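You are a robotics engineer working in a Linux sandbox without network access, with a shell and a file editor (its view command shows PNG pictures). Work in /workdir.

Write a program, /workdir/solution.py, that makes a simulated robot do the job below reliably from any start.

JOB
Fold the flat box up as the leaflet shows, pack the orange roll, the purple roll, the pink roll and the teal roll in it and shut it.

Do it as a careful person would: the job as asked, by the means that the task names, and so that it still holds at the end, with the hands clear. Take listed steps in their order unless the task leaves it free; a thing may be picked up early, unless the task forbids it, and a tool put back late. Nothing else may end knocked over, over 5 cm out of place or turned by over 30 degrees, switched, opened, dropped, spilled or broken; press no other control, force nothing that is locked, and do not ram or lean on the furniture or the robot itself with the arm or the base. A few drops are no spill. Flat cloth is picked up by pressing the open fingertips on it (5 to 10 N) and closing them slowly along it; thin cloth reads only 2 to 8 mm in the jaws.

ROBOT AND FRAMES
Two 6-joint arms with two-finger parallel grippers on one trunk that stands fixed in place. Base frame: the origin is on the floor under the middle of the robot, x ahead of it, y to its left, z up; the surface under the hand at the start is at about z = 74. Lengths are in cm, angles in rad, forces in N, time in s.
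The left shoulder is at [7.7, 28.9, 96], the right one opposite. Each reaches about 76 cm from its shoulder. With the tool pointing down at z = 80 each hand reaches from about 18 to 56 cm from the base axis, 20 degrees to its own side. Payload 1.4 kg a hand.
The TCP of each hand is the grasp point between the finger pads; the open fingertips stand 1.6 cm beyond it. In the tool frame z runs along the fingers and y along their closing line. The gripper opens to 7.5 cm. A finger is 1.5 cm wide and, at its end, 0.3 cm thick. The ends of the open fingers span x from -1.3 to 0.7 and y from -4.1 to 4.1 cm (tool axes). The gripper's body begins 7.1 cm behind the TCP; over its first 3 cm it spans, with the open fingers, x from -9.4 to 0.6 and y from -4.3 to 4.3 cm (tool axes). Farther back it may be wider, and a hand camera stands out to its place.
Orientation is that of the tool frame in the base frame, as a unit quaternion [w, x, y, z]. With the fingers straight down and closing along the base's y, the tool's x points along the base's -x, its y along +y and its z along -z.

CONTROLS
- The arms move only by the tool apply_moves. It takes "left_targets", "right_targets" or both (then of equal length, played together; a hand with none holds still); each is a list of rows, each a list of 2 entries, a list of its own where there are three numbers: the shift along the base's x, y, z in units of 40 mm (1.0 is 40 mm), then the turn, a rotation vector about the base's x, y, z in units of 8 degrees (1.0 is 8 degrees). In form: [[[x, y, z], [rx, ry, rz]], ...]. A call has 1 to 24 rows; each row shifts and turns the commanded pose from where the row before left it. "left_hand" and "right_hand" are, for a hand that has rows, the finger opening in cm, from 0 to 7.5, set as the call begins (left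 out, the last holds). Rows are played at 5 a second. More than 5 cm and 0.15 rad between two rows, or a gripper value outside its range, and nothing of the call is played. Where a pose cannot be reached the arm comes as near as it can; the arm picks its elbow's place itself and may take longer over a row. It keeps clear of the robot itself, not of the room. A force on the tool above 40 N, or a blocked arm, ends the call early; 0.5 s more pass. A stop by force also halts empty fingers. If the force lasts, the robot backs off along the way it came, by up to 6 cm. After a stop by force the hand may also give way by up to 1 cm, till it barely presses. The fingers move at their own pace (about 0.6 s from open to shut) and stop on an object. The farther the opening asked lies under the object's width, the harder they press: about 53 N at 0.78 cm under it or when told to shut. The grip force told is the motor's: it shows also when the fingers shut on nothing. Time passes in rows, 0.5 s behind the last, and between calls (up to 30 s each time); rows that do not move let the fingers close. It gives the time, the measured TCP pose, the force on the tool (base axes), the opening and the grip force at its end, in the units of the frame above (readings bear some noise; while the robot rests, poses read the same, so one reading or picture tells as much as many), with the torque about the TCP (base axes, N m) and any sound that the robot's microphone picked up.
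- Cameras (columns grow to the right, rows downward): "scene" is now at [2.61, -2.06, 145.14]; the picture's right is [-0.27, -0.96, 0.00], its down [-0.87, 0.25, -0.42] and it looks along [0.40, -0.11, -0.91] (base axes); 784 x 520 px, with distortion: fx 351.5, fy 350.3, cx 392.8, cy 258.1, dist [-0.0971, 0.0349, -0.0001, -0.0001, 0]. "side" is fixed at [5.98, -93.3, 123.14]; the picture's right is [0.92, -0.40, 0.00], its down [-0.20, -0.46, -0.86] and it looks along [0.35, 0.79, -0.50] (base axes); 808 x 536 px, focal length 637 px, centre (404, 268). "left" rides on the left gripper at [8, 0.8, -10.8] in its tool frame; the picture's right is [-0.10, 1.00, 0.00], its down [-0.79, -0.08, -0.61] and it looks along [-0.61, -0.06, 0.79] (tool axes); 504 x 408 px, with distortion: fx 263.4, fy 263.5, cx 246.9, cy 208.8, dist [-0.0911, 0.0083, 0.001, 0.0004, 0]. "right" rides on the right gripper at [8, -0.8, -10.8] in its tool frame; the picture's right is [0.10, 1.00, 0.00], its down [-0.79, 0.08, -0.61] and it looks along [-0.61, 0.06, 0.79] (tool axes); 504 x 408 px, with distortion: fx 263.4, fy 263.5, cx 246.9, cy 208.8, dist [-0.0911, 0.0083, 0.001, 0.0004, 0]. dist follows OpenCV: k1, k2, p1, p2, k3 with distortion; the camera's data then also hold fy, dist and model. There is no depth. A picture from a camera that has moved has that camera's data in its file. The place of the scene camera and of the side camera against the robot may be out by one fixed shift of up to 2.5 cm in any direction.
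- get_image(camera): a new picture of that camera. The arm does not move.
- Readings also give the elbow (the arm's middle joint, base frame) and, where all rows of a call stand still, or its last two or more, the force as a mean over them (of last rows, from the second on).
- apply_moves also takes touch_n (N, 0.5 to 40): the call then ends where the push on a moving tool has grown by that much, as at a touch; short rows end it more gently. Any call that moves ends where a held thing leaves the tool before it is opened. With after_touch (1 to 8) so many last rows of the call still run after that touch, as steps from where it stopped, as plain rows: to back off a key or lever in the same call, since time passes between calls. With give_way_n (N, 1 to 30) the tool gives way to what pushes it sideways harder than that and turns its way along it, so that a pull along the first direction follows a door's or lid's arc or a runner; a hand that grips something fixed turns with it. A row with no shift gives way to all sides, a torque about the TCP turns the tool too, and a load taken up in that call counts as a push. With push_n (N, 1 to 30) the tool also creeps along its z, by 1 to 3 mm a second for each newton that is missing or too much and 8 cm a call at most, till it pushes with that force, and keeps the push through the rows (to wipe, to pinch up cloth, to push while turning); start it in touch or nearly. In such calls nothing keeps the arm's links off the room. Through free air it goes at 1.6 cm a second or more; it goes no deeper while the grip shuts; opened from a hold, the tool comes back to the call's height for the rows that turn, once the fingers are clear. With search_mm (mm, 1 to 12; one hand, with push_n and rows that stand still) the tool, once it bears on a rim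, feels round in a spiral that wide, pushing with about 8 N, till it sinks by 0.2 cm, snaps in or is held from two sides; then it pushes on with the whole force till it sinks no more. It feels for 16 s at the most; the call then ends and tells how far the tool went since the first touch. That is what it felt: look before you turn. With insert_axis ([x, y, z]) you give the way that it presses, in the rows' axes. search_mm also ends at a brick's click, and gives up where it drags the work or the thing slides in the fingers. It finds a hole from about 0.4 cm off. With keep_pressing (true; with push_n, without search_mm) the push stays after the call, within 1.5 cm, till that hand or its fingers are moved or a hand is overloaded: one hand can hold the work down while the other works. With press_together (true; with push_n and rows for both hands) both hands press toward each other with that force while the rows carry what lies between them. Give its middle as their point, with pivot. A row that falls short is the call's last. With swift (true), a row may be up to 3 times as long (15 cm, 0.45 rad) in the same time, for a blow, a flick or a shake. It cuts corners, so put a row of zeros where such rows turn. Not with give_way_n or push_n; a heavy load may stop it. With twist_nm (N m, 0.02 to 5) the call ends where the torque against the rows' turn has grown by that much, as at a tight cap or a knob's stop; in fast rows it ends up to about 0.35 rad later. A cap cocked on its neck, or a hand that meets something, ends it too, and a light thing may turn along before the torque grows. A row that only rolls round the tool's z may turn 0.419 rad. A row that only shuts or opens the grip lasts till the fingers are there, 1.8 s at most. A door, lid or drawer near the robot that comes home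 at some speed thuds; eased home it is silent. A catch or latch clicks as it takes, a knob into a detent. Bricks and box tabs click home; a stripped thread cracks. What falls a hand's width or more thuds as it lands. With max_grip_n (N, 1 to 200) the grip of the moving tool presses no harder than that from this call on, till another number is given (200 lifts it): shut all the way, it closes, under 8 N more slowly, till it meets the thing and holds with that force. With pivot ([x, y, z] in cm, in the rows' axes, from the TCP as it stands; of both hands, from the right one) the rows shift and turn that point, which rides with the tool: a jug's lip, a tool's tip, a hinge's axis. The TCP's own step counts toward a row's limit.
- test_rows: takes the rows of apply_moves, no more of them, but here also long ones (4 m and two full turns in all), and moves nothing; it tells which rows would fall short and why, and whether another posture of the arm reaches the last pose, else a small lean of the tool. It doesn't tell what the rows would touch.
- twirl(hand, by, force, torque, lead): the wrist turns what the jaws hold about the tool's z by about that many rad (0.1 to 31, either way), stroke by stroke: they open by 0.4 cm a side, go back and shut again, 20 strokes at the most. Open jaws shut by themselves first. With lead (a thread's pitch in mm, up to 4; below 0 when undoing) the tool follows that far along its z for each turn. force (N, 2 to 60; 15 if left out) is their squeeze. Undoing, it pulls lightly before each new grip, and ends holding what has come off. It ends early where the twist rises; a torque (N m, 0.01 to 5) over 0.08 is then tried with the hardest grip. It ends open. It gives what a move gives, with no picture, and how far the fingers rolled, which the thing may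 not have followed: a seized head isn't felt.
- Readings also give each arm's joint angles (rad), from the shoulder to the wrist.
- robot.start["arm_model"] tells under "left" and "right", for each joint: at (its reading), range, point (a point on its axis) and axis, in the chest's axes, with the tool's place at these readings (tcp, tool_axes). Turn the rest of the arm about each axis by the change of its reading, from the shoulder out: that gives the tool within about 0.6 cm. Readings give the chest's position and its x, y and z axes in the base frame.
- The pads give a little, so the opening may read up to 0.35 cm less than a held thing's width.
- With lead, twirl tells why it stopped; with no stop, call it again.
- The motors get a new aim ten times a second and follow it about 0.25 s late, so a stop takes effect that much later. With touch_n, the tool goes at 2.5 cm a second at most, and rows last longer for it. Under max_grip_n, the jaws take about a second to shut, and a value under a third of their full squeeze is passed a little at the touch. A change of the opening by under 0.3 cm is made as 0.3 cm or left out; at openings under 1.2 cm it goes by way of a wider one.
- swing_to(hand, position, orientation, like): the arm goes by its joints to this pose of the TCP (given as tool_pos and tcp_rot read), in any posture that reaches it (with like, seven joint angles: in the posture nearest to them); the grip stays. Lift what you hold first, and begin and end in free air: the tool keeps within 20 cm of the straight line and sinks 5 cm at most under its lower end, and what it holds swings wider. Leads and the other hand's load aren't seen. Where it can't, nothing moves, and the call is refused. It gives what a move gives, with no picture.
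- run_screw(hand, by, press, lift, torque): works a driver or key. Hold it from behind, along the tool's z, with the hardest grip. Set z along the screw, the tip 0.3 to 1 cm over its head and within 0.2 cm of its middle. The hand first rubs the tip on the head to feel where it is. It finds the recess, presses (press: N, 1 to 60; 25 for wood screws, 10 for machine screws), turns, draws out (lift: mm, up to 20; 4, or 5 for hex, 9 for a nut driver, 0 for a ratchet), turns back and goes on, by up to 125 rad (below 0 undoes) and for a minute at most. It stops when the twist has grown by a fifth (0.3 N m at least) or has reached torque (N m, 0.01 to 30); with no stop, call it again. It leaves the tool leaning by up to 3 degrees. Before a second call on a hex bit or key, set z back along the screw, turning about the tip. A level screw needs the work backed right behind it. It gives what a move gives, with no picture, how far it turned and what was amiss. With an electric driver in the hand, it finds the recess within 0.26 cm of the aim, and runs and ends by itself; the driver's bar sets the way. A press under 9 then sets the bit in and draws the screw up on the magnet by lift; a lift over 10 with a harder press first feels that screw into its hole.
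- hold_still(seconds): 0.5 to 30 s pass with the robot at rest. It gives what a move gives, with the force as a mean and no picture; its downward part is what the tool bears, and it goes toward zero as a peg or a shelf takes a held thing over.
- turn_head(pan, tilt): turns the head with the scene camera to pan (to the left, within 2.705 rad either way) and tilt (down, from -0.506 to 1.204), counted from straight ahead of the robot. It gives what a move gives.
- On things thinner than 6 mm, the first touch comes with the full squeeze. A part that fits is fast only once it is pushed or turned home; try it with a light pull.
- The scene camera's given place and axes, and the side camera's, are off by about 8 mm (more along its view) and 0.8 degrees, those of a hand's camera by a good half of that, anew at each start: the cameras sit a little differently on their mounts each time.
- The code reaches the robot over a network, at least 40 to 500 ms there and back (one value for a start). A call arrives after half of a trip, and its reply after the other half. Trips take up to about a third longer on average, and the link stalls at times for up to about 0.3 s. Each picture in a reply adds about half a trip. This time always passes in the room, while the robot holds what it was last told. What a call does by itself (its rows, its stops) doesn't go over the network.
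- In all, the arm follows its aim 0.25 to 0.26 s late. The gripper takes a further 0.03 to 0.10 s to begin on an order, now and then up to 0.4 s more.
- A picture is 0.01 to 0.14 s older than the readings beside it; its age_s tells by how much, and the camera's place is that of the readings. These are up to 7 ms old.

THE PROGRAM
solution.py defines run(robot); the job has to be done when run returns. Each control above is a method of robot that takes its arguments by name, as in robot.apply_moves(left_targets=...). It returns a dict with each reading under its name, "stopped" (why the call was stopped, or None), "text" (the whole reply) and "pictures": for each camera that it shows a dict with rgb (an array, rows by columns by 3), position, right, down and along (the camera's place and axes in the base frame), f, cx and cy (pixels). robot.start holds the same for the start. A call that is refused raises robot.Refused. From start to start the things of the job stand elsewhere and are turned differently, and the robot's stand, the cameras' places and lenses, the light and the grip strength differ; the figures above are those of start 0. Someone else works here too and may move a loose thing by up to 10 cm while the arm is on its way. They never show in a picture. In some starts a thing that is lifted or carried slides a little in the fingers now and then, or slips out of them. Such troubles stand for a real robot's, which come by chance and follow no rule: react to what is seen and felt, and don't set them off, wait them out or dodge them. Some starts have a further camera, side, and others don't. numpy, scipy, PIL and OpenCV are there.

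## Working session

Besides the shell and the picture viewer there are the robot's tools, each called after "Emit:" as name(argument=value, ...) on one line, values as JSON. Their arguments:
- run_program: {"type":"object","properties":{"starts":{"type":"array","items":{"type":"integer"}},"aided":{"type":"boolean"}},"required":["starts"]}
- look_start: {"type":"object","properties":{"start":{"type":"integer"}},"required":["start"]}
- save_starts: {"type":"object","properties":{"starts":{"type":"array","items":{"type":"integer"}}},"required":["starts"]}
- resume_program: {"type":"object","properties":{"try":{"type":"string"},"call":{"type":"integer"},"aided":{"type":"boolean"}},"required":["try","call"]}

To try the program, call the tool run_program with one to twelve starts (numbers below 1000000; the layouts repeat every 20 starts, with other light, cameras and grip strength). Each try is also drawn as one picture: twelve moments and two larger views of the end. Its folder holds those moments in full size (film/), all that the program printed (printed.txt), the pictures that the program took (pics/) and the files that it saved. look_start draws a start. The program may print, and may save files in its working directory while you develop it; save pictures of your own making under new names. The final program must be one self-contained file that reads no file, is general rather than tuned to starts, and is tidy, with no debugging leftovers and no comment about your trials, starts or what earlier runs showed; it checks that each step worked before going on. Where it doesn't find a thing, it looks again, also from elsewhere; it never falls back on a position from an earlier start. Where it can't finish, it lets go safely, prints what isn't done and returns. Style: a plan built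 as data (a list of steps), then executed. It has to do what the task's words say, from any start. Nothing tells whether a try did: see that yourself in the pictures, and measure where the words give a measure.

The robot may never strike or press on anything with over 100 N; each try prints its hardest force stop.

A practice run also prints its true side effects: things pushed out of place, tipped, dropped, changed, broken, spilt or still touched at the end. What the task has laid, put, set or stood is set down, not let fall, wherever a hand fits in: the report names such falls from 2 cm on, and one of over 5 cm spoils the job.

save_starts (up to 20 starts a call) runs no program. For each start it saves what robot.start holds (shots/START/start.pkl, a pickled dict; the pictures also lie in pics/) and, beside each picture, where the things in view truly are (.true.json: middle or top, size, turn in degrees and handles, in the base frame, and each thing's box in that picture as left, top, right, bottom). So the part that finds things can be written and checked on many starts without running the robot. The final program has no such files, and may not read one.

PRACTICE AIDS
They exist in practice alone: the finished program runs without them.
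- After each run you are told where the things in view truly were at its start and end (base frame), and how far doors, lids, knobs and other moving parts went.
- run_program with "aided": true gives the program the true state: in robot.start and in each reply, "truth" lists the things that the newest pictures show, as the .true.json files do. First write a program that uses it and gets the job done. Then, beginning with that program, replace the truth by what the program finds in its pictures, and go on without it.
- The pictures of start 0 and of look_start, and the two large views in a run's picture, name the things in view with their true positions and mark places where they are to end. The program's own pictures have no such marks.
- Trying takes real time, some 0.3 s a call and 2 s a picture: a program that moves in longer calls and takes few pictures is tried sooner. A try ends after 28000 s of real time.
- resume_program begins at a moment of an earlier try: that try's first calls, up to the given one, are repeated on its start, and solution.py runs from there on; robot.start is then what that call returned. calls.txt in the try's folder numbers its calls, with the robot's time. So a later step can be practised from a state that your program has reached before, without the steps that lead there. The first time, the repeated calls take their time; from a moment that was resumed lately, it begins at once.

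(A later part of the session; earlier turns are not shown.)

```bash
cd /workdir && ls && wc -l src/*.py && cat mk.sh && cat src/a_geom.py
```

```text
__pycache__
c.sh
cam.py
cc.sh
common.py
devbot.py
dv.py
dw.py
e17.py
e18.py
e19.py
e20.py
e21.py
e22.py
e23.py
e24.py
e25.py
e26.py
e27.py
e28.py
e29.py
e30.py
e31.py
e32.py
e33.py
e33t.py
e34.py
e35.py
e36.py
e37.py
e38.py
e39.py
e40.py
e41.py
e42.py
e43.py
e44.py
e45.py
e46.py
e47.py
e48.py
ed.py
f.sh
flatfit.py
l.sh
lk.py
mk.sh
mock.py
mont.py
old
p.sh
p1.py
pics
runs
shots
show.sh
solution.py
src
start0
t11.py
t12.py
t13.py
t14.py
t15.py
t16.py
t17.py
t18.py
t19.py
t20.py
t21.py
t22.py
t23.py
t24.py
t25.py
t26.py
t27.py
t28.py
t29.py
t30.py
t31.py
t32.py
v
   280 src/a_geom.py
   196 src/b_vision.py
    93 src/b_where.py
   378 src/c_robot.py
    43 src/d_fold.py
   311 src/e_roll.py
   135 src/f_twist.py
   193 src/g_front.py
   104 src/g_pack.py
   221 src/h_lid.py
   136 src/i_slide.py
   250 src/j_plan.py
  2340 total
#!/bin/bash
cd /workdir; cat src/[a-y]_*.py devbot.py common.py $1 > solution.py; python3 -m py_compile solution.py
import copy
import itertools

import cv2
import numpy as np
from scipy.spatial.transform import Rotation

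# ---------------------------------------------------------------- geometry
# Lengths are in cm. Hinge angles and leans are in degrees, joint angles in radians.

TABLE = 74.0
X, Y, UP = np.eye(3)
HANDS = ("left", "right")


class Failed(Exception):
    """A step did not work."""


def vec(*values):
    return np.array(values, float)


def unit(v):
    return v / (np.linalg.norm(v, axis=-1, keepdims=True) + 1e-12)


def sin(degrees):
    return np.sin(np.radians(degrees))


def cos(degrees):
    return np.cos(np.radians(degrees))


def turn(axis, degrees):
    return cv2.Rodrigues(np.asarray(axis, float) * np.radians(degrees))[0]


def rotation_vector(R):
    return Rotation.from_matrix(R).as_rotvec()


def about(k, radians):
    """Rotations about base axis k, for an array of angles."""
    i, j = (k + 1) % 3, (k + 2) % 3
    R = np.zeros(np.shape(radians) + (3, 3))
    R[..., k, k] = 1
    R[..., i, i] = R[..., j, j] = np.cos(radians)
    R[..., j, i] = np.sin(radians)
    R[..., i, j] = -R[..., j, i]
    return R


def between(a, b, t):
    """The pose a share t of the way from pose a to pose b."""
    return a[0] + (b[0] - a[0]) * t, cv2.Rodrigues(rotation_vector(b[1] @ a[1].T) * t)[0] @ a[1]


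# ---------------------------------------------------------------- the arms' shape

SHOULDER, UPPER_ARM, FOREARM, WRIST = vec(2, 0, 0), vec(0, 0, 26.4), vec(24.5, 0, 6), vec(7.4, 0, 0)
WRIST_TO_TCP = vec(4.4, 0, 16.63)
TOOL_AT_ZERO = np.array([[0, 0, 1.0], [0, 1, 0], [-1, 0, 0]])
LOWEST = vec(-2.58, -1.536, -1.536, -1.536, -1.536, -2.059)
HIGHEST = vec(2.58, 2.059, 1.483, 1.536, 1.536, 2.059)
STRETCHED = vec(0, 0, .52, 0, 0, 0)     # plans keep this far from the lowest angles, where the elbow is straight
TIP = 1.8
WIDE = 7.4

# Balls (x, y, z, radius; tool axes) that cover a finger, counted from its pad, and the rest of the hand.
FINGER_BALLS = np.array([(x, y, z, r) for xs, y, z, r in (
    ((0,), .2, 1.0, .8), ((-.3, -1.6), .3, -.3, 1.0), ((-.4, -2.1, -3.5), .5, -2.0, 1.25),
    ((-.6, -3, -5.2), .9, -3.9, 1.5), ((-.7, -3.2, -5.7, -8), 1.2, -5.9, 1.7)) for x in xs])
HAND_BALLS = np.array([(x, y, -8.3, 2.4) for x in (-1.4, -4.4, -7.4) for y in (-2.4, 2.4)]
                      + [(-4.4, 0, z, 3.3) for z in (-10.5, -13.5, -16.5)]
                      + [(1, 0, -12.3, 1.5), (3.5, 0, -12.3, 1.5), (6, 0, -12.3, 1.5), (8.6, 0, -12.1, 2.4)])
LINK_RADII = vec(4.2, 4.2, 4.2, 4.2, 4.2, 4.2, 4.2, 4.2, 4.6, 5.4, 4.4)
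UPPER_BALLS = slice(2 * len(FINGER_BALLS), 2 * len(FINGER_BALLS) + 4)


class Linkage:
    """Kinematics of one arm. Joints are counted from the pose with the upper arm up and the hand ahead."""

    def __init__(self, base):
        self.base = base

    def frames(self, q):
        """Joint places, joint axes and the tool's pose."""
        yaw = about(2, q[..., 0])
        upper, fore, pitch = (yaw @ about(1, q[..., 1:n].sum(-1)) for n in (2, 3, 4))
        R = pitch @ about(2, q[..., 4]) @ about(0, q[..., 5]) @ TOOL_AT_ZERO
        shoulder = self.base + yaw @ SHOULDER
        elbow = shoulder + upper @ UPPER_ARM
        bend = elbow + fore @ FOREARM
        wrist = bend + pitch @ WRIST
        places = np.stack([self.base + 0 * wrist, shoulder, elbow, bend, wrist, wrist], -2)
        axes = np.stack([yaw[..., 2], yaw[..., 1], yaw[..., 1], yaw[..., 1], pitch[..., 2], R[..., 2]], -2)
        return places, axes, wrist + R @ WRIST_TO_TCP, R

    def pose(self, q):
        return self.frames(q)[2:]

    def jacobian(self, q, point=None):
        places, axes, p, _ = self.frames(q)
        return np.vstack([np.cross(axes, (p if point is None else point) - places).T, axes.T])

    def joints(self, p, R):
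        """The joints for a pose; beyond its length the arm is stretched toward it."""
        w = p - R @ WRIST_TO_TCP - self.base
        yaw = np.arctan2(w[..., 1], w[..., 0])
        M = about(2, -yaw) @ R @ TOOL_AT_ZERO.T
        pitch = np.arctan2(-M[..., 2, 0], M[..., 0, 0])
        out = np.hypot(w[..., 0], w[..., 1]) - SHOULDER[0] - WRIST[0] * np.cos(pitch)
        up = w[..., 2] + WRIST[0] * np.sin(pitch)
        a, b = UPPER_ARM[2], np.linalg.norm(FOREARM)
        c = (out ** 2 + up ** 2 - a * a - b * b) / (2 * a * b)
        bend = np.arccos(np.clip(c, -1, .99))
        shoulder = np.arctan2(out, up) - np.arctan2(b * np.sin(bend), a + b * np.cos(bend))
        elbow = bend - np.arctan2(FOREARM[0], FOREARM[2])
        return np.stack([yaw, shoulder, elbow, pitch - shoulder - elbow,
                         np.arcsin(np.clip(M[..., 1, 0], -1, 1)), np.arctan2(-M[..., 1, 2], M[..., 1, 1])], -1)

    def balls(self, q, opening):
        """Centres and radii of balls that cover the arm: the fingers first, the camera last."""
        places, axes, p, R = self.frames(q)
        shoulder, elbow, bend, wrist = (places[..., k, :] for k in (1, 2, 3, 4))
        crook = elbow + about(2, q[..., 0]) @ about(1, q[..., 1] + q[..., 2]) @ vec(3, 0, 5.5)
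        links = [shoulder + (elbow - shoulder) * t for t in (0, .25, .5, .75, 1)]
        links += [crook + (bend - crook) * t for t in (0, .25, .5, .75, 1)] + [wrist + 6.8 * axes[..., 4, :]]
        finger = FINGER_BALLS + [0, opening / 2, 0, 0]
        hand = np.vstack([finger, finger * [1, -1, 1, 1], HAND_BALLS])
        on_hand = p[..., None, :] + hand[:, :3] @ np.swapaxes(R, -1, -2)
        n = 2 * len(finger)
        centres = np.concatenate([on_hand[..., :n, :], np.stack(links, -2), on_hand[..., n:, :]], -2)
        return centres, np.r_[hand[:n, 3], LINK_RADII, hand[n:, 3]]


# ---------------------------------------------------------------- the box's shape
# Box axes: the origin is in the middle of the base, on the table; y points to the front wall,
# x to the side that is called far.

HALF = 0.15


def mirrored(outline):
    return [(-x, y) for x, y in outline[::-1]]


SIDE = [(8.15, -8.3), (12.07, -8.3), (12.07, 8.3), (8.15, 8.3)]
FRONT_EAR = [(8.38, 8.3), (11.9, 8.3), (11.9, 11.45), (10.95, 13.3), (8.38, 13.3)]
BACK_EAR = [(8.38, -12.9), (10.95, -12.9), (11.9, -11.1), (11.9, -8.3), (8.38, -8.3)]
WING = [(7.7, -28.25), (10.8, -27.05), (10.8, -16.5), (10.3, -15.4), (9.4, -14.3), (8.5, -13.6), (7.7, -13.25)]
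SLOTS = [[(x, 7.85), (x + 3.6, 7.85), (x + 3.6, 8.2), (x, 8.2)] for x in (-6.3, 2.7)]

# Each panel on the flat blank: its parent, the middle of its crease, the way it points from there,
# its outline (counter-clockwise) and which sides of that outline are cut edges.
PANELS = {
    "base": (None, None, None, [(-8.15, -8.66), (8.15, -8.66), (8.15, 8.67), (-8.15, 8.67)], ()),
    "far side": ("base", (8.15, 0), X, SIDE, (1,)),
    "near side": ("base", (-8.15, 0), -X, mirrored(SIDE), (1,)),
    "far front ear": ("far side", (10.15, 8.3), Y, FRONT_EAR, (1, 2, 3, 4)),
    "near front ear": ("near side", (-10.15, 8.3), Y, mirrored(FRONT_EAR), (0, 1, 2, 4)),
    "far back ear": ("far side", (10.15, -8.3), -Y, BACK_EAR, (0, 1, 2, 4)),
    "near back ear": ("near side", (-10.15, -8.3), -Y, mirrored(BACK_EAR), (1, 2, 3, 4)),
    "front wall": ("base", (0, 8.67), Y, [(-8.2, 8.67), (8.2, 8.67), (8.2, 12.56), (-8.2, 12.56)], (1, 3)),
    "wall top": ("front wall", (0, 12.56), Y, [(-7.85, 12.56), (7.85, 12.56), (7.85, 13.24), (-7.85, 13.24)], (1, 3)),
    "inner wall": ("wall top", (0, 13.24), Y, [(-7.85, 13.24), (7.85, 13.24), (7.55, 16.95), (-7.55, 16.95)], (1, 2, 3)),
    "back wall": ("base", (0, -8.66), -Y, [(-8.15, -12.58), (8.15, -12.58), (8.15, -8.66), (-8.15, -8.66)], (1, 3)),
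    "lid": ("back wall", (0, -12.58), -Y, [(-7.7, -28.85), (7.7, -28.85), (7.7, -12.58), (-7.7, -12.58)], ()),
    "far wing": ("lid", (7.7, -21.5), X, WING, (0, 1, 2, 3, 4, 5)),
    "near wing": ("lid", (-7.7, -21.5), -X, mirrored(WING), (0, 1, 2, 3, 4, 5)),
    "flap": ("lid", (0, -28.85), -Y, [(-6.05, -31.95), (6.05, -31.95), (7.2, -28.85), (-7.2, -28.85)], (0, 1, 3)),
}
NAMES = list(PANELS)


def family(name):
    """A panel and all that hang on it."""
    return [name] + [n for child in NAMES if PANELS[child][0] == name for n in family(child)]


def panel_planes():
    """Each panel as the planes (normal, offset) round it, its two faces first, and which of them are cut."""
    planes, cut = np.zeros((len(NAMES), 9, 4)), np.zeros((len(NAMES), 9), bool)
    planes[:] = (0, 0, 1, HALF)
    planes[:, 1] = (0, 0, -1, HALF)
    for k, name in enumerate(NAMES):
        outline = np.array(PANELS[name][3])
        along = unit(np.roll(outline, -1, 0) - outline)
        normal = np.c_[along[:, 1], -along[:, 0]]
        planes[k, 2:2 + len(outline)] = np.c_[normal, np.zeros(len(outline)), (normal * outline).sum(1)]
        cut[k, [2 + i for i in PANELS[name][4]]] = True
    return planes, cut


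def edge_points(step=0.4):
    """Points on both rims of all edges but the tabs', with their tangents and their panels' numbers."""
    edges = [(k, PANELS[n][3], i) for k, n in enumerate(NAMES) for i in range(len(PANELS[n][3]))]
    edges += [(0, slot[::-1], i) for slot in SLOTS for i in (0, 2)]
    points, tangents, owners = [], [], []
    for k, outline, i in edges:
        a, b = vec(*outline[i], 0), vec(*outline[(i + 1) % len(outline)], 0)
        length = np.linalg.norm(b - a)
        count = max(1, int((length - .4) / step))
        for t in (np.arange(count) + .5) / count * (length - .4) + .2:
            point = a + unit(b - a) * t
            for z in () if point[1] > 16.9 and 2.6 < abs(point[0]) < 6.4 else (HALF, -HALF):
                points.append(point + UP * z)
                tangents.append(unit(b - a))
                owners.append(k)
    return np.array(points), np.array(tangents), np.array(owners)


PLANES, CUT = panel_planes()
EDGE_POINTS, EDGE_TANGENTS, EDGE_OWNERS = edge_points()


class Box:
    """Where the box lies (x, y, heading) and how far each crease is folded."""

    def __init__(self, place, angles=None):
        self.place = np.array(place, float)
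        self.angles = dict(angles or {name: 0.0 for name in NAMES[1:]})
        self.R = turn(UP, self.place[2])
        self.origin = vec(*self.place[:2], TABLE)
        frames = {"base": (self.R, self.origin + UP * HALF)}
        for name in NAMES[1:]:
            parent, crease, way = PANELS[name][:3]
            R, shift = frames[parent]
            Q, crease = turn(np.cross(way, UP), self.angles[name]), vec(*crease, 0)
            frames[name] = R @ Q, shift + R @ (crease - Q @ crease)
        self.turns, self.shifts = (np.array([frames[n][i] for n in NAMES]) for i in (0, 1))

    def folded(self, changes):
        return Box(self.place, {**self.angles, **changes})

    def at(self, point):
        """A point in box axes, in the base frame."""
        return self.origin + np.asarray(point, float) @ self.R.T

    def local(self, place):
        """A place on the table, in box axes."""
        return (place[:2] - self.place[:2]) @ self.R[:2, :2]

    def on(self, name, point):
        """A point of a panel, given as on the flat blank, in the base frame."""
        k = NAMES.index(name)
        return self.shifts[k] + np.asarray(point, float) @ self.turns[k].T

    def crease(self, name):
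        """The middle and the axis of a panel's crease."""
        _, middle, way = PANELS[name][:3]
        return self.on(name, vec(*middle, 0)), self.turns[NAMES.index(name)] @ np.cross(way, UP)

    def planes(self):
        normals = PLANES[..., :3] @ self.turns.transpose(0, 2, 1)
        return normals, PLANES[..., 3] + (normals * self.shifts[:, None]).sum(-1)

    def distances(self, points):
        """About how far points are from each panel."""
        normals, offsets = self.planes()
        out = (points @ normals.reshape(-1, 3).T).reshape(points.shape[:-1] + offsets.shape) - offsets
        return np.hypot(np.maximum(out[..., :2].max(-1), 0), np.maximum(out[..., 2:].max(-1), 0))

    def cast(self, eye, rays):
        """What rays meet (0 nothing, 1 a cut edge, 2 a face of the card) and how far away."""
        normals, offsets = self.planes()
        slope = (rays @ normals.reshape(-1, 3).T).reshape((-1,) + offsets.shape) + 1e-12
        t = (offsets - normals @ eye) / slope
        entry = np.where(slope < 0, t, -np.inf)
        depth = entry.max(-1)
        depth[(depth > np.where(slope > 0, t, np.inf).min(-1)) | (depth < 0)] = np.inf
        rows, first = np.arange(len(rays)), depth.argmin(1)
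        depth, plane = depth[rows, first], entry[rows, first].argmax(1)
        kind = np.where(np.isinf(depth), 0, np.where(CUT[first, plane], 1, 2))
        spot = (eye + rays * np.where(kind > 0, depth, 0)[:, None] - self.origin) @ self.R
        for slot in SLOTS:
            kind[(first == 0) & ((spot[:, :2] > slot[0]) & (spot[:, :2] < slot[2])).all(1)] = 1
        return kind, depth
```

```bash
cd /workdir && cat src/c_robot.py src/d_fold.py
```

```text
# ---------------------------------------------------------------- moving the arms

STIFFNESS = vec(8000, 8000, 8000, 1000, 1000, 1000)        # of the motors, N cm / rad
FLEX = vec(2, 2, 3, 10, 10, 10) * 1e-5                     # of what the motors do not read, rad / N cm
STICTION = vec(.005, -.003, .016, .0115, .014, .012)       # how far friction lets a joint trail, rad
STICTION_BY_REACH = vec(0, .00065, 0, 0, 0, 0)             # more of it for each cm that the wrist is out
MOST_GIVE, MOST_LEAD = .42, 12                              # an arm that trails by much more counts as blocked, rad and cm
SAG = vec(0, .0025, .005, 0, 0, 0)
PLATFORM = vec(-40, -42, 79), vec(16.6, 42, 86)             # corners of the plate that carries the arms
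LEFTMOST = 48                                              # the arms keep to the right of this
TRAY_REACH, TRAY_TOP = 6.4, TABLE + 1.2                    # how far the tray may reach round each roll on it
SURE_TABLE = 25                                            # the table's edge may be hidden; it is nearer than this
PARKED = {"left": vec(.2, -.3, .4, .9, 0, 0), "right": vec(-1, -.3, .4, .9, 0, 0)}
ERRORS = {"left": slice(3, 9), "right": slice(9, 15), "scene": slice(15, 21)}


class Stopped(Failed):
    """The robot ended a move early."""


def wrench(force, lever=(0, 0, 0)):
    """A force that acts at lever from the TCP."""
    return np.r_[force, np.cross(lever, force)]


def block_distance(points, low, high):
    return np.linalg.norm(np.maximum(np.maximum(low - points, points - high), 0), axis=-1)


def cylinder_distance(points, middle, radius, top):
    out = np.linalg.norm(points[..., :2] - middle, axis=-1) - radius
    return np.hypot(np.maximum(out, 0), np.maximum(points[..., 2] - top, 0))


def leaflet_distance(points, foot, facing):
    offsets = points - foot
    beyond = [offsets @ (cos(30) * facing + sin(30) * UP), np.abs(offsets @ np.cross(UP, facing)) - 23, offsets[..., 2] - 32]
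    return np.linalg.norm(np.maximum(beyond, 0), axis=0)


class Arm(Linkage):
    """One arm. Its true joints are the read ones plus an offset that the hand camera measures."""

    def __init__(self, name, start):
        points = np.array(start["arm_model"][name]["point"]) @ np.array(start["chest axes"]) + start["chest position"]
        super().__init__(vec(*points[0, :2], points[1, 2]))
        self.name = name
        self.offset = np.zeros(6)
        self.mounts = []
        self.unsure = False
        self.read(start)
        self.accept()
        (p, R), view = self.reading, View(start["pictures"][name])
        self.camera = R.T @ (view.eye - p), R.T @ view.R
        self.first_view = view

    def read(self, reply):
        w, *xyz = reply[self.name + "_tcp_rot"]
        self.reading = vec(*reply[self.name + "_tool_pos"]), Rotation.from_quat([*xyz, w]).as_matrix()
        self.felt = vec(*reply[self.name + "_force"], *np.multiply(reply[self.name + "_torque"], 100))
        self.opening = reply[self.name + "_opening"]
        self.squeeze = reply[self.name + "_finger_force"]

    def accept(self):
        """Take the measured pose as the commanded one, as the robot does after a stop."""
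        self.told = self.reading
        self.aim = self.joints(*self.reading)
        self.slack, self.trim, self.load = np.zeros((3, 6))

    @property
    def q(self):
        q = self.joints(*self.reading) + self.offset
        torque = self.jacobian(q).T @ self.felt
        friction = 1.15 * self.stiction(q) * STIFFNESS
        return q + FLEX * (torque - np.clip(torque, -friction, friction))

    @property
    def now(self):
        return self.pose(self.q)

    @property
    def goal(self):
        return self.aim + self.offset

    def tip_error(self):
        """How far the fingertips are from where they were sent."""
        (p, R), (goal, axes) = self.now, self.pose(self.goal)
        return p - goal + TIP * (R - axes)[:, 2]

    def pinches(self):
        return .08 < self.opening < .9

    def stiction(self, q):
        return STICTION + STICTION_BY_REACH * max(np.linalg.norm((self.frames(q)[0][4] - self.base)[:2]), 8)

    def margin(self, q, spare=STRETCHED):
        """How far joints are from their limits; negative where they cannot be reached."""
        q = q - self.offset
        return np.minimum(q - LOWEST - spare, HIGHEST - q).min(-1)

    def raised(self, q, by):
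        """Joints that have the hand higher up, its fingers swung outward where the reach asks for it."""
        p, R = self.pose(q)
        options = [self.joints(p + UP * by, turn(np.cross(p - self.base, UP) / 45, lean) @ R) for lean in (0, 6, 15, 30, 50)]
        return next((o for o in options if self.margin(o) > .02), q)

    def give(self, q, load):
        """How far the joints yield to a load that the hand exerts."""
        places, axes, p, _ = self.frames(q)
        return (np.cross(axes, p[..., None, :] - places) @ load[:3] + axes @ load[3:]) * (1 / STIFFNESS + FLEX)

    def lead(self, q, load):
        """How far the hand has to be sent beyond its place to exert a load."""
        return np.linalg.norm(self.jacobian(q)[:3] @ self.give(q, load))

    def command(self, q, load):
        """The pose to command so that the arm, for all its friction, gets to joints q and exerts load there."""
        aim = q - self.offset
        self.slack = np.clip(self.slack + 400 * (aim - self.aim), -1, 1)
        self.aim, self.load = aim, load
        lead = self.give(q, load) + self.slack * self.stiction(q)
        lead /= max(1, np.abs(lead).max() / MOST_GIVE, np.linalg.norm(self.jacobian(q)[:3] @ lead) / MOST_LEAD)
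        ahead = aim + lead - SAG + self.trim
        self.told = self.pose(np.clip(ahead, LOWEST + .004, HIGHEST - .004))
        return self.told


class Robot:
    """The two arms, and what is known of the things round them."""

    def __init__(self, api):
        self.api = api
        self.arms = {name: Arm(name, api.start) for name in HANDS}
        self.box = None
        self.found_at = 0
        self.leaflet = None
        self.bracing = None
        self.carrying = None
        self.rolls = {}
        self.tray = []
        self.packed = set()
        self.clicks = 0
        self.scene_error = np.zeros(6)
        self.doubt = np.diag(np.r_[np.zeros(15), 1.5, 1.5, 1.5, .012, .012, .012] ** 2)
        for name, arm in self.arms.items():
            J = arm.jacobian(arm.q)[:3]
            self.doubt[ERRORS[name], ERRORS[name]] = np.linalg.inv(np.diag(np.radians([1.5, 3, 3, 4, 2.5, 2.5]) ** -2) + J.T @ J)

    def take(self, reply):
        for arm in self.arms.values():
            arm.read(reply)
        self.clicks += str(reply.get("heard")).count("click")
        return reply

    def play(self, paths, grips=None, loads=None, squeeze=None, wait=0, again=2):
        """Play joint paths, one row a point. A hand's load grows to the given one over the first rows."""
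        count = max(map(len, paths.values())) + wait
        poses = {}
        for name, path in paths.items():
            arm = self.arms[name]
            if arm.margin(np.array(path), 0).min() < -.05:
                raise Failed(f"the {name} arm cannot reach there")
        for name, path in paths.items():
            arm = self.arms[name]
            before, after = arm.load, (loads or {}).get(name, np.zeros(6))
            shares = np.minimum(1, np.arange(1, count + 1) / min(4, count))[:, None]
            ramp = after if np.ndim(after) == 2 else before + (after - before) * shares
            poses[name] = [arm.told] + [arm.command(path[min(i, len(path) - 1)], ramp[min(i, len(ramp) - 1)])
                                        for i in range(count)]
        rows = {name: [] for name in paths}
        for i in range(count):
            steps = {name: (p[i + 1][0] - p[i][0], rotation_vector(p[i + 1][1] @ p[i][1].T)) for name, p in poses.items()}
            parts = 1 + int(max(max(np.linalg.norm(a) / 4.5, np.linalg.norm(b) / .14) for a, b in steps.values()))
            for name, (a, b) in steps.items():
                rows[name] += [[list(a / 4 / parts), list(np.degrees(b) / 8 / parts)]] * parts
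        options = {name + "_hand": float(np.clip(width, 0, 7.5)) for name, width in (grips or {}).items()}
        if squeeze:
            options["max_grip_n"] = squeeze
        beyond = max(np.linalg.norm(arm.told[0] - arm.pose(arm.aim)[0]) for arm in map(self.arms.get, paths))
        size = 24 if beyond < 7.5 else 2
        for i in range(0, max(map(len, rows.values())), size):
            reply = self.take(self.api.apply_moves(**{n + "_targets": r[i:i + size] for n, r in rows.items()}, **options))
            options = {}
            trouble = reply["stopped"] or next((f"{k}: {v}" for k, v in reply.items() if "out of reach" in k), None)
            if trouble:
                break
        else:
            return reply
        jolt = "force on the tool" in trouble and all(np.linalg.norm(self.arms[name].felt[:3]) < 12 for name in paths)
        self.recover(trouble, bool(reply["stopped"]), paths)
        if not again or not (jolt or "left the tool" in trouble):
            raise Stopped(trouble)
        rest = {name: path[np.abs(np.array(path) - self.arms[name].q).sum(1).argmin():] for name, path in paths.items()}
        return self.play(rest, grips, loads, squeeze, wait, again - 1)

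    def recover(self, trouble, both, paths):
        """Take up the commands again after a stop, and with them the press of a hand that held the box."""
        holder = self.bracing if both and self.bracing and self.bracing.name not in paths else None
        hold = holder and (holder.goal, holder.load)
        for name, arm in self.arms.items():
            if both or name in paths or name in trouble:
                arm.accept()
                arm.unsure |= "reach" in trouble
        for share in (.5, 1) if holder else ():
            self.play({holder.name: [hold[0]]}, loads={holder.name: share * hold[1]}, wait=2)

    def move(self, arm, *poses, step=1.5, swing=5, grip=None, load=None, **options):
        """Move one hand through poses on straight lines, by step cm or swing degrees a row at most."""
        path, last = [], arm.pose(arm.goal)
        for pose in poses or [last]:
            angle = np.degrees(np.linalg.norm(rotation_vector(pose[1] @ last[1].T)))
            count = max(1, int(np.ceil(max(np.linalg.norm(pose[0] - last[0]) / step, angle / swing))))
            path += [arm.joints(*between(last, pose, (i + 1) / count)) for i in range(count)]
            last = pose
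        return self.play({arm.name: path}, None if grip is None else {arm.name: grip},
                         None if load is None else {arm.name: load}, **options)

    def settle(self, arm, within=.12, tries=4, most=.03):
        """Trim the command until the hand is where it was sent."""
        for _ in range(tries):
            error = arm.goal - arm.q
            effects = arm.jacobian(arm.q, arm.now[0] + TIP * arm.now[1][:, 2]) * error * vec(1, 1, 1, 8, 8, 8)[:, None]
            if np.linalg.norm(effects.sum(1)) < within:
                return
            wrong = np.linalg.norm(effects, axis=0) > within / 2
            arm.trim = np.clip(arm.trim + error * (wrong & (arm.slack * np.sign(error) > .9)), -most, most)
            arm.slack = np.where(wrong, np.sign(error), arm.slack)
            self.move(arm, load=arm.load, wait=1)

    def land(self, arm, pose, gap=.6):
        """Lower the hand in short steps until it touches; how much higher than pose it does."""
        self.move(arm, lifted(pose, gap), step=.5, wait=1)
        for height in np.arange(gap, -2.5, -.3):
            p, R = arm.now
            above = (p - pose[0] + TIP * (R - pose[1])[:, 2])[2]
            if arm.felt[2] > 5.5 or above > height + .85:
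                return above
            self.move(arm, lifted(pose, height - .3), wait=1)
        raise Failed("the fingers found nothing to stand on")

    def rise(self, arm, by=5):
        self.play({arm.name: [arm.raised(arm.goal, height) for height in np.linspace(0, by, int(by) + 1)[1:]]})

    def other(self, arm):
        return self.arms["left" if arm.name == "right" else "right"]

    def clearance(self, arm, q, opening, box=None, touching=(), other=True, press=0, graze=1):
        """How far the arm stays from everything at joints q. The fingers may be on the panels named in touching."""
        centres, radii = arm.balls(q, opening)
        soft = centres[..., 2:] - TABLE
        if box or self.box:
            soft = np.concatenate([soft, (box or self.box).distances(centres)], -1)
        if touching:
            soft[..., :2 * len(FINGER_BALLS), :] += np.where(np.isin(["base"] + NAMES, ["base", *touching]), np.inf, graze)
        soft = soft.min(-1)
        as_told = arm.balls(q - arm.offset + arm.give(q, wrench(-1.2 * press * UP)), opening)[0]
        gaps = [soft, block_distance(centres, *PLATFORM) - .5, block_distance(as_told, *PLATFORM) - .5]
        own = np.linalg.norm(centres[..., None, :] - centres[..., None, UPPER_BALLS, :], axis=-1).min(-1) - 6.5
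        own[..., UPPER_BALLS.start:UPPER_BALLS.stop + 7] = np.inf
        gaps += [own, LEFTMOST - centres[..., 1]]
        if self.leaflet:
            gaps.append(leaflet_distance(centres, *self.leaflet))
        if "rolls" not in touching:
            gaps += [cylinder_distance(centres, place, TRAY_REACH - .8, TRAY_TOP) for place in self.tray]
        for place in self.rolls.values():
            gaps.append(cylinder_distance(centres, place, ROLL_RADIUS + .8 * ("rolls" not in touching), ROLL_FLOOR + ROLL_HEIGHT))
            gaps[-1][..., :2 * len(FINGER_BALLS)] += np.inf if "rolls" in touching else 0
        if other is not False:
            partner = self.other(arm)
            joints, width = (partner.goal[None], partner.opening) if other is True else (other, WIDE)
            places, sizes = partner.balls(joints, width)
            places, sizes = places.reshape(-1, 3), np.tile(sizes, len(places))
            squares = (centres ** 2).sum(-1)[..., None] + (places ** 2).sum(-1) - 2 * centres @ places.T
            gaps.append((np.sqrt(np.maximum(squares, 0)) - sizes).min(-1) - 2.7)
        return (np.min(gaps, 0) - radii).min(-1)

    def travel(self, arm, pose, grip=None):
        """Go to a pose through free air, round whatever is in the way."""
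        start, end = arm.goal, arm.joints(*pose)
        if arm.margin(end, 0) < -.03:
            raise Failed(f"the {arm.name} arm cannot reach there")
        width = max(arm.opening, grip or 0)

        def line(*stops):
            return np.concatenate([np.linspace(a, b, 2 + int(np.abs((b - a) * vec(55, 45, 40, 30, 28, 22)).max() / 2.5))[1:]
                                   for a, b in zip(stops, stops[1:])])

        raised = arm.raised
        ends = self.clearance(arm, np.array([start, end]), width)
        routes = [()] + [(raised(start, a), raised(end, b)) for a, b in ((4, 4), (9, 9), (3, 14), (14, 3), (18, 18))]
        random = np.random.default_rng(0)
        for _ in range(150):
            via = np.clip(raised((start + end) / 2, 8) + random.normal(0, .4, 6), LOWEST + .1, HIGHEST - .1)
            routes.append((raised(start, random.uniform(0, 14)), via, raised(end, random.uniform(0, 14))))
        best = -np.inf, None
        for route in routes:
            path = line(start, *route, end)
            steps = np.arange(1, len(path) + 1)
            wanted = np.minimum(2.5, np.minimum(ends[0] - .2 + .2 * steps, ends[1] - .4 + .2 * steps[::-1]))
            spare = (self.clearance(arm, path, width) - wanted).min()
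            best = max(best, (spare, path), key=lambda pair: pair[0])
            if spare >= 0:
                break
        if best[0] < -1.5:
            raise Failed(f"no free way for the {arm.name} hand")
        arm.trim = np.zeros(6)
        self.play({arm.name: best[1]}, None if grip is None else {arm.name: grip}, wait=2)
        if arm.unsure:
            *xyz, w = Rotation.from_matrix(arm.told[1]).as_quat()
            self.take(self.api.swing_to(hand=arm.name, position=list(arm.told[0]), orientation=[w, *xyz]))
            arm.unsure = False

    def park(self, arm):
        self.travel(arm, arm.pose(PARKED[arm.name]), WIDE)

    def make_way(self, arm, poses):
        """Park the other hand if it is near any of these poses."""
        partner = self.other(arm)
        q = arm.joints(np.array([p for p, _ in poses]), np.array([R for _, R in poses]))
        centres = [each.balls(joints, WIDE)[0].reshape(-1, 3) for each, joints in ((arm, q), (partner, partner.goal))]
        if np.linalg.norm(centres[0][:, None] - centres[1], axis=-1).min() < 18:
            self.park(partner)

    # ------------------------------------------------------------ looking

    def view(self, camera):
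        """A new picture. A hand camera's pose is corrected by all that is known of its arm."""
        view = View(self.api.get_image(camera=camera)["pictures"][camera])
        if camera in self.arms:
            arm = self.arms[camera]
            place, axes = arm.camera
            arm.reading = placed(view.eye, view.R @ axes.T, place)
            if len(arm.mounts) < 5 and (arm.opening > 5 or not arm.mounts):
                arm.mounts.append(mount_shift(view, arm.reading, arm.opening))
            p, R = arm.now
            view.eye, view.R = p + R @ (place + np.median(arm.mounts, 0)), R @ axes
        else:
            view.shift(self.scene_error)
        balls = [[part[:-4 if name == camera else None] for part in arm.balls(arm.q, arm.opening)]
                 for name, arm in self.arms.items()]
        view.balls = np.vstack([b[0] for b in balls]), np.concatenate([b[1] for b in balls]) + .1
        return view

    def look(self, camera, ranges=None, slid=.6, guesses=None, view=None):
        """Measure the box with a camera, and with it that camera's own errors. Returns the view, placed against the box.

        ranges gives for each crease in doubt the span that its angle may lie in, slid is how far the box may have moved,
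        and guesses are boxes to choose from.
        """
        view, ranges, arm = view or self.view(camera), ranges or {}, self.arms.get(camera)
        tries = []
        for box in guesses or [self.box]:
            link = np.zeros((6, 21))
            link[:, :3] = -np.array([[*X, 0, 0, 0], [*Y, 0, 0, 0], np.radians([*np.cross(UP, view.eye - box.origin), *UP])]).T
            link[:, ERRORS[camera]] = arm.jacobian(arm.q, view.eye) if arm else np.eye(6)
            loose = {name: 3.0 for name in NAMES[1:] if arm and box.angles[name] and name not in ranges}
            for far in (slid, 2.5 + slid):
                doubt = self.doubt + np.diag(np.r_[far, far, 3 * far, np.zeros(18)] ** 2)
                prior = link @ doubt @ link.T + np.diag(vec(.15, .15, .15, .007, .007, .007) ** 2)
                fit = best_fit(view, box, prior, loose, ranges)
                tries.append((fit.score - 8 * (far > slid), box, link, fit, doubt, prior))
                if fit.agree > .8 * fit.count:
                    break
        _, box, link, fit, doubt, prior = max(tries, key=lambda each: each[0])
        looked(self, camera, fit, tries)
        if not fit.good:
            raise Failed("the box is not seen where it should be")
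        gain = doubt @ link.T @ np.linalg.inv(prior)
        change = gain @ fit.change
        self.doubt = doubt - gain @ (prior - fit.spread) @ gain.T
        for name, each in self.arms.items():
            each.offset = each.offset + change[ERRORS[name]]
        self.scene_error = self.scene_error + change[ERRORS["scene"]]
        self.box = Box(box.place + change[:3], {**box.angles, **{name: fit.box.angles[name] for name in ranges}})
        fit.view.eye, fit.view.R = carried((fit.view.eye, fit.view.R), box, self.box, "base")
        return fit.view


# ---------------------------------------------------------------- placing a hand

def tool(line, roll=0, lean=0, flip=1):
    """Fingers down and closing along the level way line. roll lifts the finger on that side,
    lean swings the fingers to the left of line, and flip = -1 puts the camera on the other side."""
    y = line * flip
    return turn(np.cross(line, UP), roll) @ turn(line, lean) @ np.c_[np.cross(UP, y), y, -UP]


def placed(point, R, tip=(0, 0, TIP)):
    """The pose that brings a point of the tool to a point in the room."""
    return point - R @ np.asarray(tip, float), R


def lifted(pose, by):
    return pose[0] + UP * by, pose[1]


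def carried(pose, before, after, name):
    """Where a pose gets to that rides on a panel."""
    k = NAMES.index(name)
    Q = after.turns[k] @ before.turns[k].T
    return after.shifts[k] + (pose[0] - before.shifts[k]) @ Q.T, Q @ pose[1]


def joints_of(arm, poses):
    return arm.joints(np.array([p for p, _ in poses]), np.array([R for _, R in poses]))


def merit(robot, arm, poses, opening=WIDE, **options):
    """How well the arm takes all these poses: negative if one is out of reach or not clear."""
    q = joints_of(arm, poses)
    margin = arm.margin(q).min()
    if margin < 0 or np.abs(np.diff(q[:, 5])).max(initial=0) > 2.5:
        return margin - 9
    return min(margin * 10 - .4, robot.clearance(arm, q, opening, **{"touching": NAMES, **options}).min())


def best_of(options, rate):
    """The highest rating, and the option that has it. Plans are rated so that 1 is good and 0 is impossible."""
    return max(((rate(option), option) for option in options), key=lambda pair: pair[0], default=(0, None))
```

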